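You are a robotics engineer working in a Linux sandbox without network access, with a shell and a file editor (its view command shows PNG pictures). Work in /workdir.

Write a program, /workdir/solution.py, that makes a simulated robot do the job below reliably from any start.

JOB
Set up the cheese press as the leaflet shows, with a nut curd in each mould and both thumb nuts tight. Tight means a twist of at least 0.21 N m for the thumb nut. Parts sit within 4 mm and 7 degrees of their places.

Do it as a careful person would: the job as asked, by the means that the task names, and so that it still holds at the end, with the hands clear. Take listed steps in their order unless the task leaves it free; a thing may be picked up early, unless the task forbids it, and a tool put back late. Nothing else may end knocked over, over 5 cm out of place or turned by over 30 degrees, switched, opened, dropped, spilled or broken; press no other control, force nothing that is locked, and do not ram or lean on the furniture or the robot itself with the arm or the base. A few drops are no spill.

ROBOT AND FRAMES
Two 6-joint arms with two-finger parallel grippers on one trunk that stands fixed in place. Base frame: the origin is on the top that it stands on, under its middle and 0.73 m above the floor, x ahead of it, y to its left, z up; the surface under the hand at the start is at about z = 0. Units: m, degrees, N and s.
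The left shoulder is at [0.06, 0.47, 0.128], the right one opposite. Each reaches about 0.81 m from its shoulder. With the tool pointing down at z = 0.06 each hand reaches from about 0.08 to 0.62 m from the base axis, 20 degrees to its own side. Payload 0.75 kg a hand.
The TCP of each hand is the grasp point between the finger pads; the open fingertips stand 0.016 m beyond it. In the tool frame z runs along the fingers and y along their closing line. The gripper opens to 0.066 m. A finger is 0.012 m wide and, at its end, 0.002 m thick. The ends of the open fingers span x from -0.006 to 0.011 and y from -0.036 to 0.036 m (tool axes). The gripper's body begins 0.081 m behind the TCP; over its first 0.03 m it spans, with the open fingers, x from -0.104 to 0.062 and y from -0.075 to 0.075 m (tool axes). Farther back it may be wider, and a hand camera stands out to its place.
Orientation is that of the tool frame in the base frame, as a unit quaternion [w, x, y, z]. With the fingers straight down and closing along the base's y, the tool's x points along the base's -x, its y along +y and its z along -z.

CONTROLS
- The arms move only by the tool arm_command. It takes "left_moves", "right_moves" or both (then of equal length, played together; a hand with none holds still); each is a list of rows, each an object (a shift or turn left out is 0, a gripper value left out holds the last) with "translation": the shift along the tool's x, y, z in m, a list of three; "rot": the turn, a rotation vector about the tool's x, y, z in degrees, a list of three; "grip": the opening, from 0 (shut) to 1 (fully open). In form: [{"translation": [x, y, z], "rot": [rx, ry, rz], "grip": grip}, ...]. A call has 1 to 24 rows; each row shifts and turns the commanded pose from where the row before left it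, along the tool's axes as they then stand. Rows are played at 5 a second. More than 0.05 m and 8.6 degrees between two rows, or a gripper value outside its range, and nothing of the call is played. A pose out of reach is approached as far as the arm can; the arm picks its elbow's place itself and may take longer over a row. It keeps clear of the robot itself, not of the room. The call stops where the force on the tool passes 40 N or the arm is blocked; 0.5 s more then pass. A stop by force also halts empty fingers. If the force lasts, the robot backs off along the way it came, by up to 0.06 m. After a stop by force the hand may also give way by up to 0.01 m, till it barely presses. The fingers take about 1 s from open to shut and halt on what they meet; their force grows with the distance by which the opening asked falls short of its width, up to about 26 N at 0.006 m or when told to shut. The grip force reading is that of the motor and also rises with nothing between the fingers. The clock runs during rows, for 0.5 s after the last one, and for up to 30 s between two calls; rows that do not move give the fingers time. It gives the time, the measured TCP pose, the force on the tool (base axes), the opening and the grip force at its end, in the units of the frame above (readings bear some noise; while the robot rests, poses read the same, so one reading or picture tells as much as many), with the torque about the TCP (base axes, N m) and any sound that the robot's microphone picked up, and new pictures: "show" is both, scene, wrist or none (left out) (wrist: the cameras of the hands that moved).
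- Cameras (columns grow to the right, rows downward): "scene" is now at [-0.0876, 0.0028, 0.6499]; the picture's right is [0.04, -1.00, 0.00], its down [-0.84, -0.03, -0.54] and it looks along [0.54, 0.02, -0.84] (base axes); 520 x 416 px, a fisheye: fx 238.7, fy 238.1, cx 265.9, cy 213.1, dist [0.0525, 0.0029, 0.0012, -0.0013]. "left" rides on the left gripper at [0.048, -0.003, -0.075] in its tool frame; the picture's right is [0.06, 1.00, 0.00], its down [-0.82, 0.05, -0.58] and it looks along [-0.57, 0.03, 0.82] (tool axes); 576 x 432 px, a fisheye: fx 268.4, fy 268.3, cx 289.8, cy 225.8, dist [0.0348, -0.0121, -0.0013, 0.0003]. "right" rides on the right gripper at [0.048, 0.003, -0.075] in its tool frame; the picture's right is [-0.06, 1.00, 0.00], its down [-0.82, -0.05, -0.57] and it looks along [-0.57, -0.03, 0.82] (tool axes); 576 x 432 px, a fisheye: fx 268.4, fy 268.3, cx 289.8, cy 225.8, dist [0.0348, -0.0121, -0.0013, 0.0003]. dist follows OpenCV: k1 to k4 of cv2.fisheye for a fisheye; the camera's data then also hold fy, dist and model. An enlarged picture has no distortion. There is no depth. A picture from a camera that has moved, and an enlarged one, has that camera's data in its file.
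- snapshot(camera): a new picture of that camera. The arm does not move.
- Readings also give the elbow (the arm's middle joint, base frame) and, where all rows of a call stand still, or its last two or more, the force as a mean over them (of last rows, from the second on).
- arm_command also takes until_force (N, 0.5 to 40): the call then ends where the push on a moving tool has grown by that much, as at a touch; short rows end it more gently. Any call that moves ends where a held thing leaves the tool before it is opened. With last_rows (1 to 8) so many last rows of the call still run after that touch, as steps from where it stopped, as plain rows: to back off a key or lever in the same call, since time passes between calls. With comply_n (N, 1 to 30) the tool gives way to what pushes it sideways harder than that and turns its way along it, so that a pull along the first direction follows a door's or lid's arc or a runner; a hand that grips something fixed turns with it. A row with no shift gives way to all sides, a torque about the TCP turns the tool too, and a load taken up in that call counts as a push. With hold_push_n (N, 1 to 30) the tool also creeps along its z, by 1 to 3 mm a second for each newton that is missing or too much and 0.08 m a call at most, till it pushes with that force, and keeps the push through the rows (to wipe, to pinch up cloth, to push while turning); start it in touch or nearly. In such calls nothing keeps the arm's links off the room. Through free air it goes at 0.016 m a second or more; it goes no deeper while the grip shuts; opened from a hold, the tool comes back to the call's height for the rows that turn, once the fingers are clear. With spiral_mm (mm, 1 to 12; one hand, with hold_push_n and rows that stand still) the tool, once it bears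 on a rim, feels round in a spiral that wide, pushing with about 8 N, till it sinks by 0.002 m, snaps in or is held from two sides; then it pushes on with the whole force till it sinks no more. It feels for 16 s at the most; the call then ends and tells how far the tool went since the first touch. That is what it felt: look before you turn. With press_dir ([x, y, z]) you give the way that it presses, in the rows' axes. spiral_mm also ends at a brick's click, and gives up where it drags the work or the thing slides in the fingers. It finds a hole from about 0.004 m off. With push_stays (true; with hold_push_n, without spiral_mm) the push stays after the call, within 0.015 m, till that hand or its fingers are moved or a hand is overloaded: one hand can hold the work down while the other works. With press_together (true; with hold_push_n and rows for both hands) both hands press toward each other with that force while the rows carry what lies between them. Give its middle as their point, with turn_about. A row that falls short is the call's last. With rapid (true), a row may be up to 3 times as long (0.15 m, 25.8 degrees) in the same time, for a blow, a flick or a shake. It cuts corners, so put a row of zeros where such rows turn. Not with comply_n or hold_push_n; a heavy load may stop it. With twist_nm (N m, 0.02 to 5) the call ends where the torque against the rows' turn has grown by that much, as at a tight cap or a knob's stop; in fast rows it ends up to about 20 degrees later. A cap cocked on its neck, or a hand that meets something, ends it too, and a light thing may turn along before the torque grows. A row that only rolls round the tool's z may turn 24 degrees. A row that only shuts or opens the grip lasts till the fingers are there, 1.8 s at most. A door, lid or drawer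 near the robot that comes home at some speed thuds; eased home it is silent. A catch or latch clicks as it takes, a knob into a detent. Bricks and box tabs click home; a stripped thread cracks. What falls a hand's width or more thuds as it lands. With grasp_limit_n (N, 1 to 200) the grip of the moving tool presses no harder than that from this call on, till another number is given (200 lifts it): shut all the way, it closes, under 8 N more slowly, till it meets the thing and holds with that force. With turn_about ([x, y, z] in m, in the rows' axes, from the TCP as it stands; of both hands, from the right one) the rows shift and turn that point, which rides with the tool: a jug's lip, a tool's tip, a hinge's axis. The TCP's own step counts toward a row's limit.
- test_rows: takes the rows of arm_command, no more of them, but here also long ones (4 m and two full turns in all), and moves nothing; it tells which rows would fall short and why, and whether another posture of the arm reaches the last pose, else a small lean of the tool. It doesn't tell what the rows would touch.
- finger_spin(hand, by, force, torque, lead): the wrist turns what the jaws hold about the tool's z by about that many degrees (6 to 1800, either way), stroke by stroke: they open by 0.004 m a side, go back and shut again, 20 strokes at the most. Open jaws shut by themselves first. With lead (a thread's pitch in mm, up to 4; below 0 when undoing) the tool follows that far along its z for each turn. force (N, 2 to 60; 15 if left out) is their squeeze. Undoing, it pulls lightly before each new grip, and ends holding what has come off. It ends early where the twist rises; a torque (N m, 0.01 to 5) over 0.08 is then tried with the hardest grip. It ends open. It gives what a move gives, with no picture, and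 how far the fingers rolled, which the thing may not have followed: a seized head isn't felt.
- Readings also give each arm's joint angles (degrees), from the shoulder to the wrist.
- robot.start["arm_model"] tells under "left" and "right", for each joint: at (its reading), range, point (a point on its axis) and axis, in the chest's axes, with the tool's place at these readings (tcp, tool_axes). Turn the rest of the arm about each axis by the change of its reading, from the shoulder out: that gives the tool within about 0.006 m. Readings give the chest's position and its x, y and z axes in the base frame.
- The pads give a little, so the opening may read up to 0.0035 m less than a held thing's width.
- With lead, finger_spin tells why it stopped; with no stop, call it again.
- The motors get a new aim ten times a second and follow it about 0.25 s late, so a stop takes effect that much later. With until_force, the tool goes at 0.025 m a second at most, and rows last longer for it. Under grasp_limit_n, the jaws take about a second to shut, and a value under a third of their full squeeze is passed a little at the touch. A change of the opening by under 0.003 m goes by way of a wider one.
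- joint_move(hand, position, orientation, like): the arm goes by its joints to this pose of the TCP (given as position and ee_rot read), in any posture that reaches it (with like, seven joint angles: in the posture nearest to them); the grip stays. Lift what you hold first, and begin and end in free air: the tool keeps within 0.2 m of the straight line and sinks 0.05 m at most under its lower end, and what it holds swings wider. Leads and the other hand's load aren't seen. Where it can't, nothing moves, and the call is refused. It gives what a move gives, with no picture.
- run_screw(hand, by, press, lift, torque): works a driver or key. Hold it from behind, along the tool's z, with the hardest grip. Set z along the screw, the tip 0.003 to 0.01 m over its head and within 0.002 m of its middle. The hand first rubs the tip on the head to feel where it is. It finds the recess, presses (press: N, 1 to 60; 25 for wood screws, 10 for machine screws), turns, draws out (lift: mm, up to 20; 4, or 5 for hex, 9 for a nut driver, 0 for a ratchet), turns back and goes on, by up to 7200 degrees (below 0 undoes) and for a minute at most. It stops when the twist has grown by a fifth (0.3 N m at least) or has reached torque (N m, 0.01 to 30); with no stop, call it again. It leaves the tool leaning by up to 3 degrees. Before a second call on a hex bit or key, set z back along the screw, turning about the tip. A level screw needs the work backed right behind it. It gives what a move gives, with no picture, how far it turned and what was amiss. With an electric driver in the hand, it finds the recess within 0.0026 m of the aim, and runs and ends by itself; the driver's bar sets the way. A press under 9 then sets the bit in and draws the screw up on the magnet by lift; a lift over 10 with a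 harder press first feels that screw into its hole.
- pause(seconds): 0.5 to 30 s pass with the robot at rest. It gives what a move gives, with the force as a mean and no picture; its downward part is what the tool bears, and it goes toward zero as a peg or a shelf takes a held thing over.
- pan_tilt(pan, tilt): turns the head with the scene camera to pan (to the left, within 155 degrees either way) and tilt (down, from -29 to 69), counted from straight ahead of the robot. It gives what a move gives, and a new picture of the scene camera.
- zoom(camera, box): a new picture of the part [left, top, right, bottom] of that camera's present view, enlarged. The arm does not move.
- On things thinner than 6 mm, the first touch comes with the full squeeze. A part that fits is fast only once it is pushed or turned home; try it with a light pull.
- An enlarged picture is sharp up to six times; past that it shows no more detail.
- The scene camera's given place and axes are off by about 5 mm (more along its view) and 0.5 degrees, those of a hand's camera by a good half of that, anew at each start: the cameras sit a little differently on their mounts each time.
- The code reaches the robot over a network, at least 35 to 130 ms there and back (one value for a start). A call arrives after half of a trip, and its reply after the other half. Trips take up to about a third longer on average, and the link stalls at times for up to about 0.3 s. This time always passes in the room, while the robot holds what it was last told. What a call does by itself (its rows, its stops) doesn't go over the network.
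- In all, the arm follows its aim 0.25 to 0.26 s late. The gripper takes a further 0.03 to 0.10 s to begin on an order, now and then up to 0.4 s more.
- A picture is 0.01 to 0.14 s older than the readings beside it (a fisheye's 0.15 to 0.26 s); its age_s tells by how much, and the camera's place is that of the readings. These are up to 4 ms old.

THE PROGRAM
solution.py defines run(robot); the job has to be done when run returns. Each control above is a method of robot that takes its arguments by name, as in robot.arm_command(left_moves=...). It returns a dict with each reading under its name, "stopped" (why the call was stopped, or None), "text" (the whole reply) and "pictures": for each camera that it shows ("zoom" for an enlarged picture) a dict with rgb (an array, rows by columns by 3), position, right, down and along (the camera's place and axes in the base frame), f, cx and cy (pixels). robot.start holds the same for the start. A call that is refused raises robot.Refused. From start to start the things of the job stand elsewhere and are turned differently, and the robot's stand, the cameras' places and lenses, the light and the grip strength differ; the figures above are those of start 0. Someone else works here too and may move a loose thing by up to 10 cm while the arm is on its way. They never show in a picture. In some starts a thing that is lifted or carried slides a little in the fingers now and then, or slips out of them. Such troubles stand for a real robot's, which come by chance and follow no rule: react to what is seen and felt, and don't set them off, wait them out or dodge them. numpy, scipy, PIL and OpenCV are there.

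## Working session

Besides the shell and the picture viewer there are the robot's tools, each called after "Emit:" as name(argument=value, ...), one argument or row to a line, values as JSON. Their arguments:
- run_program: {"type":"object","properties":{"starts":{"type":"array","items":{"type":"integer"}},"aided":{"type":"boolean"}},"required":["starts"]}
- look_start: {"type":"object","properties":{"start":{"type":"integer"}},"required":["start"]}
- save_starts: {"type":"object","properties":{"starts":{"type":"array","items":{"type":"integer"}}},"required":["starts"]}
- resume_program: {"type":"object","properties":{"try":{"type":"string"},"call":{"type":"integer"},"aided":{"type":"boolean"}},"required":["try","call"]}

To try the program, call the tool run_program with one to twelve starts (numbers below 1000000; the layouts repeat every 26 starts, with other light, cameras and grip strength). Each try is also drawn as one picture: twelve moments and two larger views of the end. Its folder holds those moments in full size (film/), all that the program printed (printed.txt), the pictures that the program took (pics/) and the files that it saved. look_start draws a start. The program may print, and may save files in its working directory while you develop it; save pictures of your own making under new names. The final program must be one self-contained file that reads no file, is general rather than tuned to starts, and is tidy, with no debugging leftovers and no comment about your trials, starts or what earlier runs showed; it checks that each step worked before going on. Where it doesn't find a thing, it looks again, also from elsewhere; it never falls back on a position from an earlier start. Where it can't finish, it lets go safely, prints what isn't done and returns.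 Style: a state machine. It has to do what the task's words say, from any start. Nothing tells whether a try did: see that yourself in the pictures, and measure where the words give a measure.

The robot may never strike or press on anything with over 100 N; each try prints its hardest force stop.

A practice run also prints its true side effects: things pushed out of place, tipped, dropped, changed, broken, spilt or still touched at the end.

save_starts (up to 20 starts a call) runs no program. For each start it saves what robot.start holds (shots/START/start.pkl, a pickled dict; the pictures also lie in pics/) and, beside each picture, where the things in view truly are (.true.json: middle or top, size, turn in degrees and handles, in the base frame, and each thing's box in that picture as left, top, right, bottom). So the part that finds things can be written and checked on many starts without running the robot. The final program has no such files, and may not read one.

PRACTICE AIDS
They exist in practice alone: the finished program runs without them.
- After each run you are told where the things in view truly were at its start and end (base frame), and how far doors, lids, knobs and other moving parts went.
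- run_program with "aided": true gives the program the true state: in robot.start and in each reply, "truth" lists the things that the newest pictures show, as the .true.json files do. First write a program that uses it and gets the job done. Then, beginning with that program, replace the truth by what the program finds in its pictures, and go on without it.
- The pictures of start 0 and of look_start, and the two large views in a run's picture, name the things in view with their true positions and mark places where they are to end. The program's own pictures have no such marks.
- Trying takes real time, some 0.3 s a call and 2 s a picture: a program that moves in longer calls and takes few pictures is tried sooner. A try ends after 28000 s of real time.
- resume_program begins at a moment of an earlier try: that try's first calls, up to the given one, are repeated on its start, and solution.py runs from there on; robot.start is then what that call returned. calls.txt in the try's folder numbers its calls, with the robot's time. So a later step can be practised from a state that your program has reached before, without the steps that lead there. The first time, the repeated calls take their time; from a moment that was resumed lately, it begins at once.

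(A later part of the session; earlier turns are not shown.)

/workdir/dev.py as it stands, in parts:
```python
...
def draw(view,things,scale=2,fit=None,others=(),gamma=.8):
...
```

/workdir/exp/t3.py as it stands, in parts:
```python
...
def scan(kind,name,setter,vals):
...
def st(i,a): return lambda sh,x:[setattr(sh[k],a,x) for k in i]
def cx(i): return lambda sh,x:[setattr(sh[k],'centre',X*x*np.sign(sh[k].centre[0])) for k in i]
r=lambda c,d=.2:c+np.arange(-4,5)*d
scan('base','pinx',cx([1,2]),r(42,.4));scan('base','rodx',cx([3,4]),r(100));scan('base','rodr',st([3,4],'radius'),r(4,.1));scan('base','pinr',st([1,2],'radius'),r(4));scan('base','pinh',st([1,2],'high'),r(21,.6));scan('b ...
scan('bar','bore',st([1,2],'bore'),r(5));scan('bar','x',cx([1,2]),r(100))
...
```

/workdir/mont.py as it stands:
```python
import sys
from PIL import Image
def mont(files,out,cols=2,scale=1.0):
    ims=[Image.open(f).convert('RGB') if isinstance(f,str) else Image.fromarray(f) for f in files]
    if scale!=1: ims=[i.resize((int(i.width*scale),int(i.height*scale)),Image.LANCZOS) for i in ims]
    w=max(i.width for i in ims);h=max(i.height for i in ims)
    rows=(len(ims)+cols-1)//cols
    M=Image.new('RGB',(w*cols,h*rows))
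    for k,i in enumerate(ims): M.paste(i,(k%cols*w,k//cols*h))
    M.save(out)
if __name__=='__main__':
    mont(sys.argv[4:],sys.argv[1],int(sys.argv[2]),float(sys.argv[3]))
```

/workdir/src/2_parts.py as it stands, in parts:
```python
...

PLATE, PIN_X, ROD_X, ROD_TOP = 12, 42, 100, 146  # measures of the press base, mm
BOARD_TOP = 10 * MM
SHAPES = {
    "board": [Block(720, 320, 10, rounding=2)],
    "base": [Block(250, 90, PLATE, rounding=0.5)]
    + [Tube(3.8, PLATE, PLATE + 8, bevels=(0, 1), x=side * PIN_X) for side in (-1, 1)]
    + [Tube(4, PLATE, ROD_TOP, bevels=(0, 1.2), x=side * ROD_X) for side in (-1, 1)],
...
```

View /workdir/runs/011_start5/film.png

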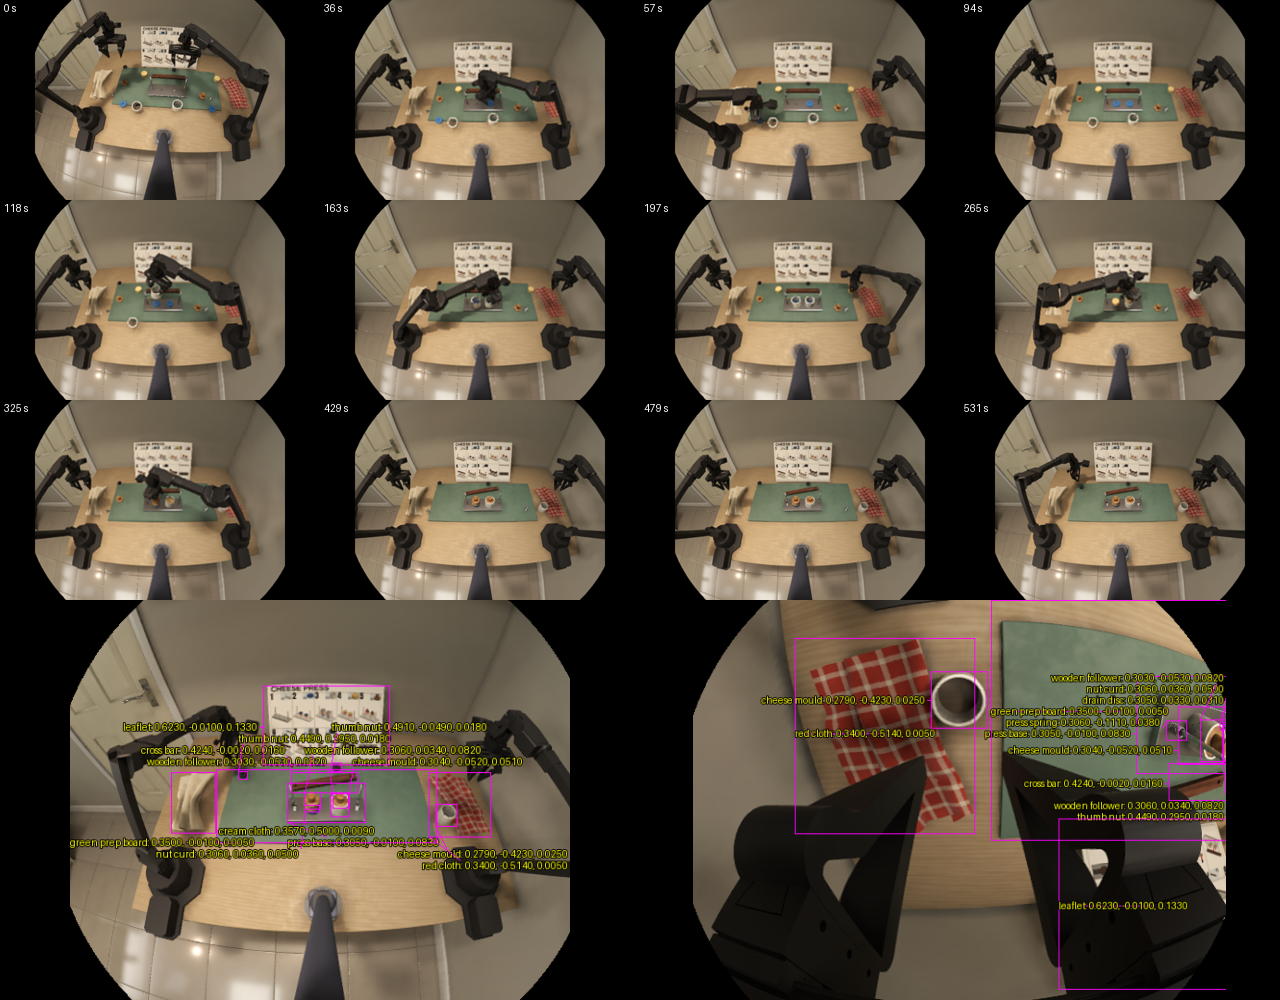

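```bash
cd /workdir && sed -i 's/= 12, 42, 100, 146/= 16, 42, 100, 146/' src/2_parts.py && python3 -c "exec(open('exp/t2.py').read())" | grep -v "sup " ; cat > exp/a.py <<'E'
src=open('exp/t3.py').read()
exec(src[:src.index("scan('base','pinx'")])
def hf(k): 
    def f(sh,x): sh[0].half[k]=x
    return f
scan('base','pinx',cx([1,2]),r(42,.4));scan('base','pinr',st([1,2],'radius'),r(4));scan('base','pinh',st([1,2],'high'),r(24,.6));scan('base','plate',st([0],'height'),r(16,.3));scan('base','round',st([0],'rounding'),r(1,.25));scan('base','L',hf(0),r(125));scan('base','W',hf(1),r(45));scan('base','rodh',st([3,4],'high'),r(146,.4))
ims=[]
for v,t in views:
    if t.kind=='base': ims.append(draw(v,[t],2))
mont(ims[:4],'v/a.png',2,.8)
E
python3 -c "exec(open('exp/a.py').read())"
```

```text
== scene 0 0.77 [ 0.37  0.43 -0.45] [  8.08  -3.19 -10.42]
left mount [ 44.37  -2.11 -68.41] 0.94
right mount [ 48.8    4.97 -74.81] 0.96
== scene 2 0.78 [-0.05 -0.58 -0.25] [ 4.4  -0.65 -4.72]
left mount [ 49.49  -3.45 -77.52] 0.96
right mount [ 48.13   0.51 -75.02] 0.96
== scene 3 0.71 [ 0.22  0.81 -0.25] [-4.19  3.56  8.56]
left mount [ 45.78  -2.46 -69.79] 0.97
right mount [ 48.43   2.85 -77.76] 0.96
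== scene 5 0.82 [0.36 0.35 0.16] [4.37 2.69 0.26]
left mount [ 42.8   -0.75 -69.36] 0.98
right mount [ 47.81   1.93 -78.65] 0.96
== scene 7 0.77 [0.12 0.31 0.12] [-4.05 -0.22 12.06]
left mount [ 48.89  -1.48 -77.27] 0.97
right mount [ 52.74   7.7  -78.09] 0.97
== scene 10 0.77 [-0.28 -0.51 -0.21] [ 2.73  0.87 -2.37]
left mount [ 48.6   -0.94 -78.67] 0.96
right mount [ 49.44   1.77 -76.64] 0.92
0 l 13 max [1.9 2.3 1.3 0.9 1.1 1.3] res [0.3  0.23 0.37 0.09 0.1  0.1 ] dq [ 0.06  0.07  0.03 -0.39  0.76  1.04]
0 r 14 max [1.8 1.3 2.3 0.9 0.9 1.7] res [0.43 0.56 1.04 0.19 0.14 0.09] dq [-0.08  0.74 -0.72  0.32  1.07 -1.4 ]
2 l 15 max [1.  1.8 2.4 0.5 0.7 4.2] res [0.32 0.41 0.38 0.1  0.11 0.07] dq [ 0.15  0.07 -0.38 -0.37  0.41 -3.59]
2 r 13 max [4.  7.3 5.  3.2 3.7 1.5] res [0.48 0.32 0.93 0.09 0.1  0.06] dq [-0.97 -0.28 -0.1   3.34  1.34 -0.81]
3 l 17 max [4.7 5.8 2.  2.7 3.  4.9] res [0.73 0.45 0.57 0.14 0.24 0.19] dq [ 0.08  0.31 -0.12 -0.51  2.08 -3.97]
3 r 7 max [4.5 7.2 3.1 3.1 1.5 4.5] res [1.15 1.07 2.   0.17 0.45 0.15] dq [-0.64 -0.26  0.13  2.   -1.44  2.69]
5 l 13 max [3.8 3.8 1.5 0.9 1.5 2.3] res [0.55 0.49 0.64 0.06 0.13 0.07] dq [-0.13 -0.08  0.11  0.2   1.09  1.78]
7 l 9 max [2.8 7.3 2.1 1.2 2.4 1.4] res [0.67 0.3  1.22 0.05 0.25 0.06] dq [ 0.41 -0.37  0.48 -1.85  1.15 -0.1 ]
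7 r 9 max [5.3 4.6 2.4 3.4 1.9 1.1] res [0.48 0.29 0.34 0.09 0.11 0.07] dq [ 1.32  0.16  0.11 -3.09  1.16  2.1 ]
10 l 13 max [11.5  8.2  5.5  5.9  4.   3.6] res [0.69 0.49 0.63 0.22 0.12 0.11] dq [ 1.08 -0.42 -0.19 -4.17 -2.35 -0.67]
base pinx best 42.4 of 40.4 43.6 [655 661 665 668 670 671 667 663 659]
base pinr best 4.2 of 3.2 4.8 [660 662 665 670 674 675 670 663 651]
base pinh best 21.6 of 21.6 26.4 [672 670 669 670 670 668 670 668 666]
base plate best 15.4 of 14.8 17.2 [670 681 685 683 670 650 626 595 562]
base round best 1.5 of 0.0 2.0 [618 645 670 689 706 717 719 716 707]
base L best 124.6 of 124.2 125.8 [661 672 675 675 670 657 645 635 621]
base W best 44.6 of 44.2 45.8 [631 685 710 702 670 621 564 510 465]
base rodh best 146.4 of 144.4 147.6 [663 665 666 668 670 670 669 666 664]
```

View /workdir/v/a.png

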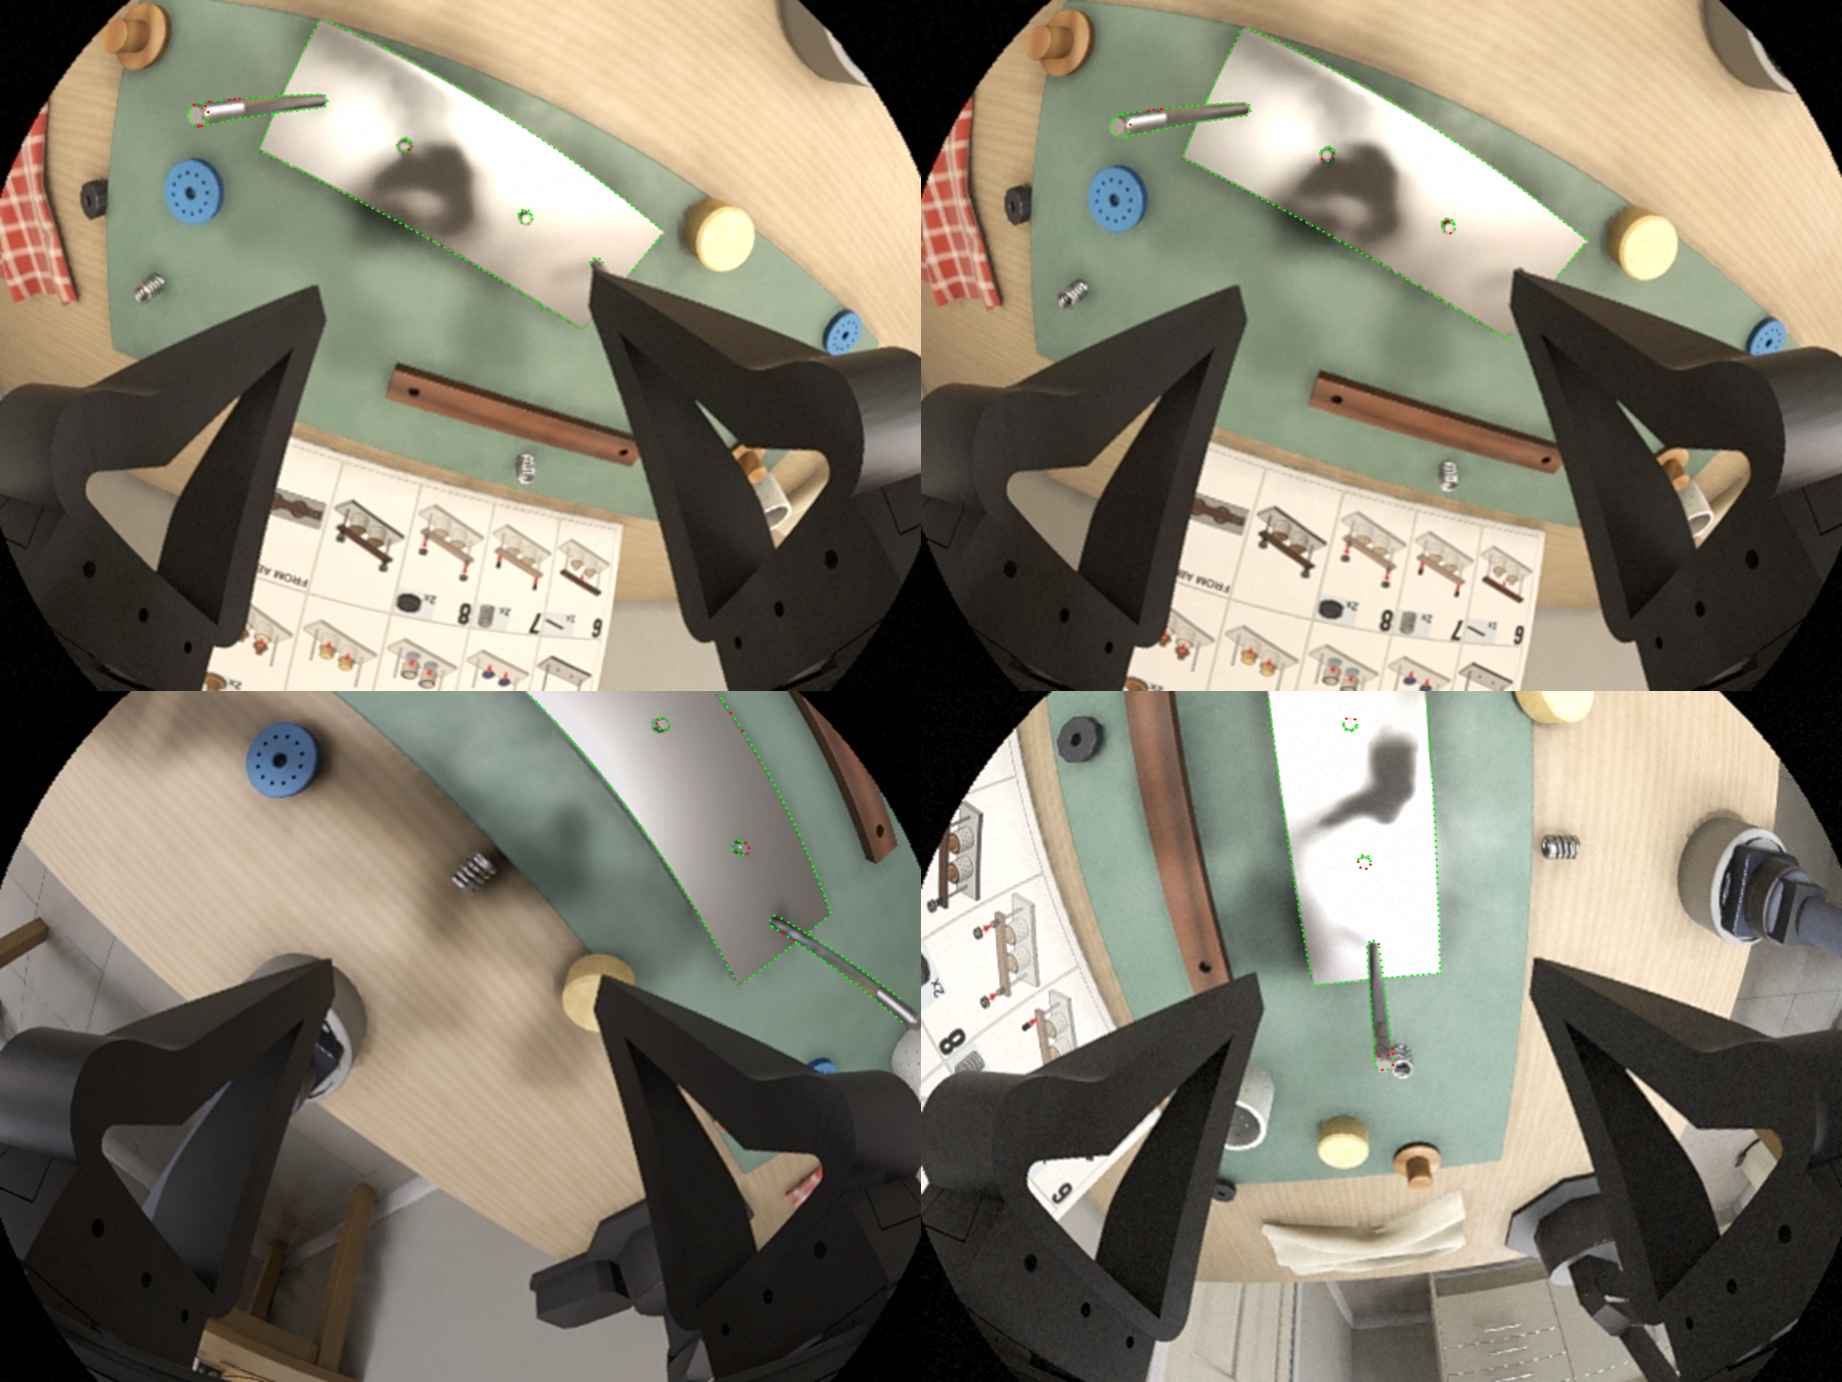

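```bash
cd /workdir && sed -i 's/Block(250, 90, PLATE, rounding=0.5)/Block(250, 90, PLATE, rounding=1.5)/; s/Tube(3.8, PLATE, PLATE + 8/Tube(4, PLATE, PLATE + 8/' src/2_parts.py; awk '$2>385 && $2<425 && $4=="snapshot"' runs/011_start5/calls.txt | tr '\n' ';'; f=$(awk '$2>385 && $2<425 && $4=="snapshot" {printf "runs/011_start5/pics/%03d_left.png\n",$1+1}' runs/011_start5/calls.txt); ls runs/011_start5/pics | grep png | sed -n '95,135p' | tr '\n' ' '
```

```text
280 392.9 s snapshot;282 394.7 s snapshot;284 396.6 s snapshot;287 399.6 s snapshot;289 402.9 s snapshot;291 404.6 s snapshot;293 406.3 s snapshot;295 407.9 s snapshot;297 409.6 s snapshot;304 416.6 s snapshot;307 419.9 s snapshot;281_left.png 283_left.png 285_left.png 288_left.png 292_left.png 294_left.png 296_left.png 298_left.png 304_left.png 307_left.png 311_scene.png 315_left.png 317_left.png 319_left.png 322_left.png 324_left.png 326_left.png 329_left.png 331_left.png 333_left.png 340_left.png 343_left.png 346_scene.png 349_left.png 351_left.png 353_left.png 356_left.png 358_left.png 360_left.png 362_left.png 365_left.png 367_left.png 383_left.png 386_left.png 390_scene.png 393_right.png 395_right.png 397_right.png 400_right.png 402_right.png 404_right.png 
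```

```bash
cd /workdir && p=runs/011_start5/pics; python3 mont.py v/a.png 3 1.1 $p/285_left.png $p/288_left.png $p/298_left.png $p/304_left.png $p/333_left.png $p/340_left.png  $p/343_left.png $p/362_left.png $p/367_left.png; sed -n '300,335p' runs/011_start5/calls.txt | tr '\n' ';'
```

```text
300 413.3 s arm_command;301 414.5 s arm_command;302 415.5 s arm_command;303 416.5 s arm_command;304 416.6 s snapshot;305 418.6 s arm_command;306 419.8 s arm_command;307 419.9 s snapshot;308 425.4 s arm_command;309 427.6 s arm_command;310 428.7 s pan_tilt;311 430.7 s arm_command;312 435.9 s arm_command;313 436.0 s snapshot;314 437.7 s arm_command;315 437.8 s snapshot;316 439.7 s arm_command;317 439.8 s snapshot;318 441.3 s arm_command;319 442.5 s arm_command;320 442.5 s snapshot;321 446.9 s arm_command;322 447.0 s snapshot;323 448.8 s arm_command;324 448.8 s snapshot;325 450.4 s arm_command;326 450.5 s snapshot;327 452.1 s arm_command;328 452.1 s snapshot;329 453.7 s arm_command;330 453.8 s snapshot;331 455.0 s arm_command;332 456.0 s arm_command;333 457.0 s arm_command;334 458.0 s arm_command;335 459.0 s arm_command;
```

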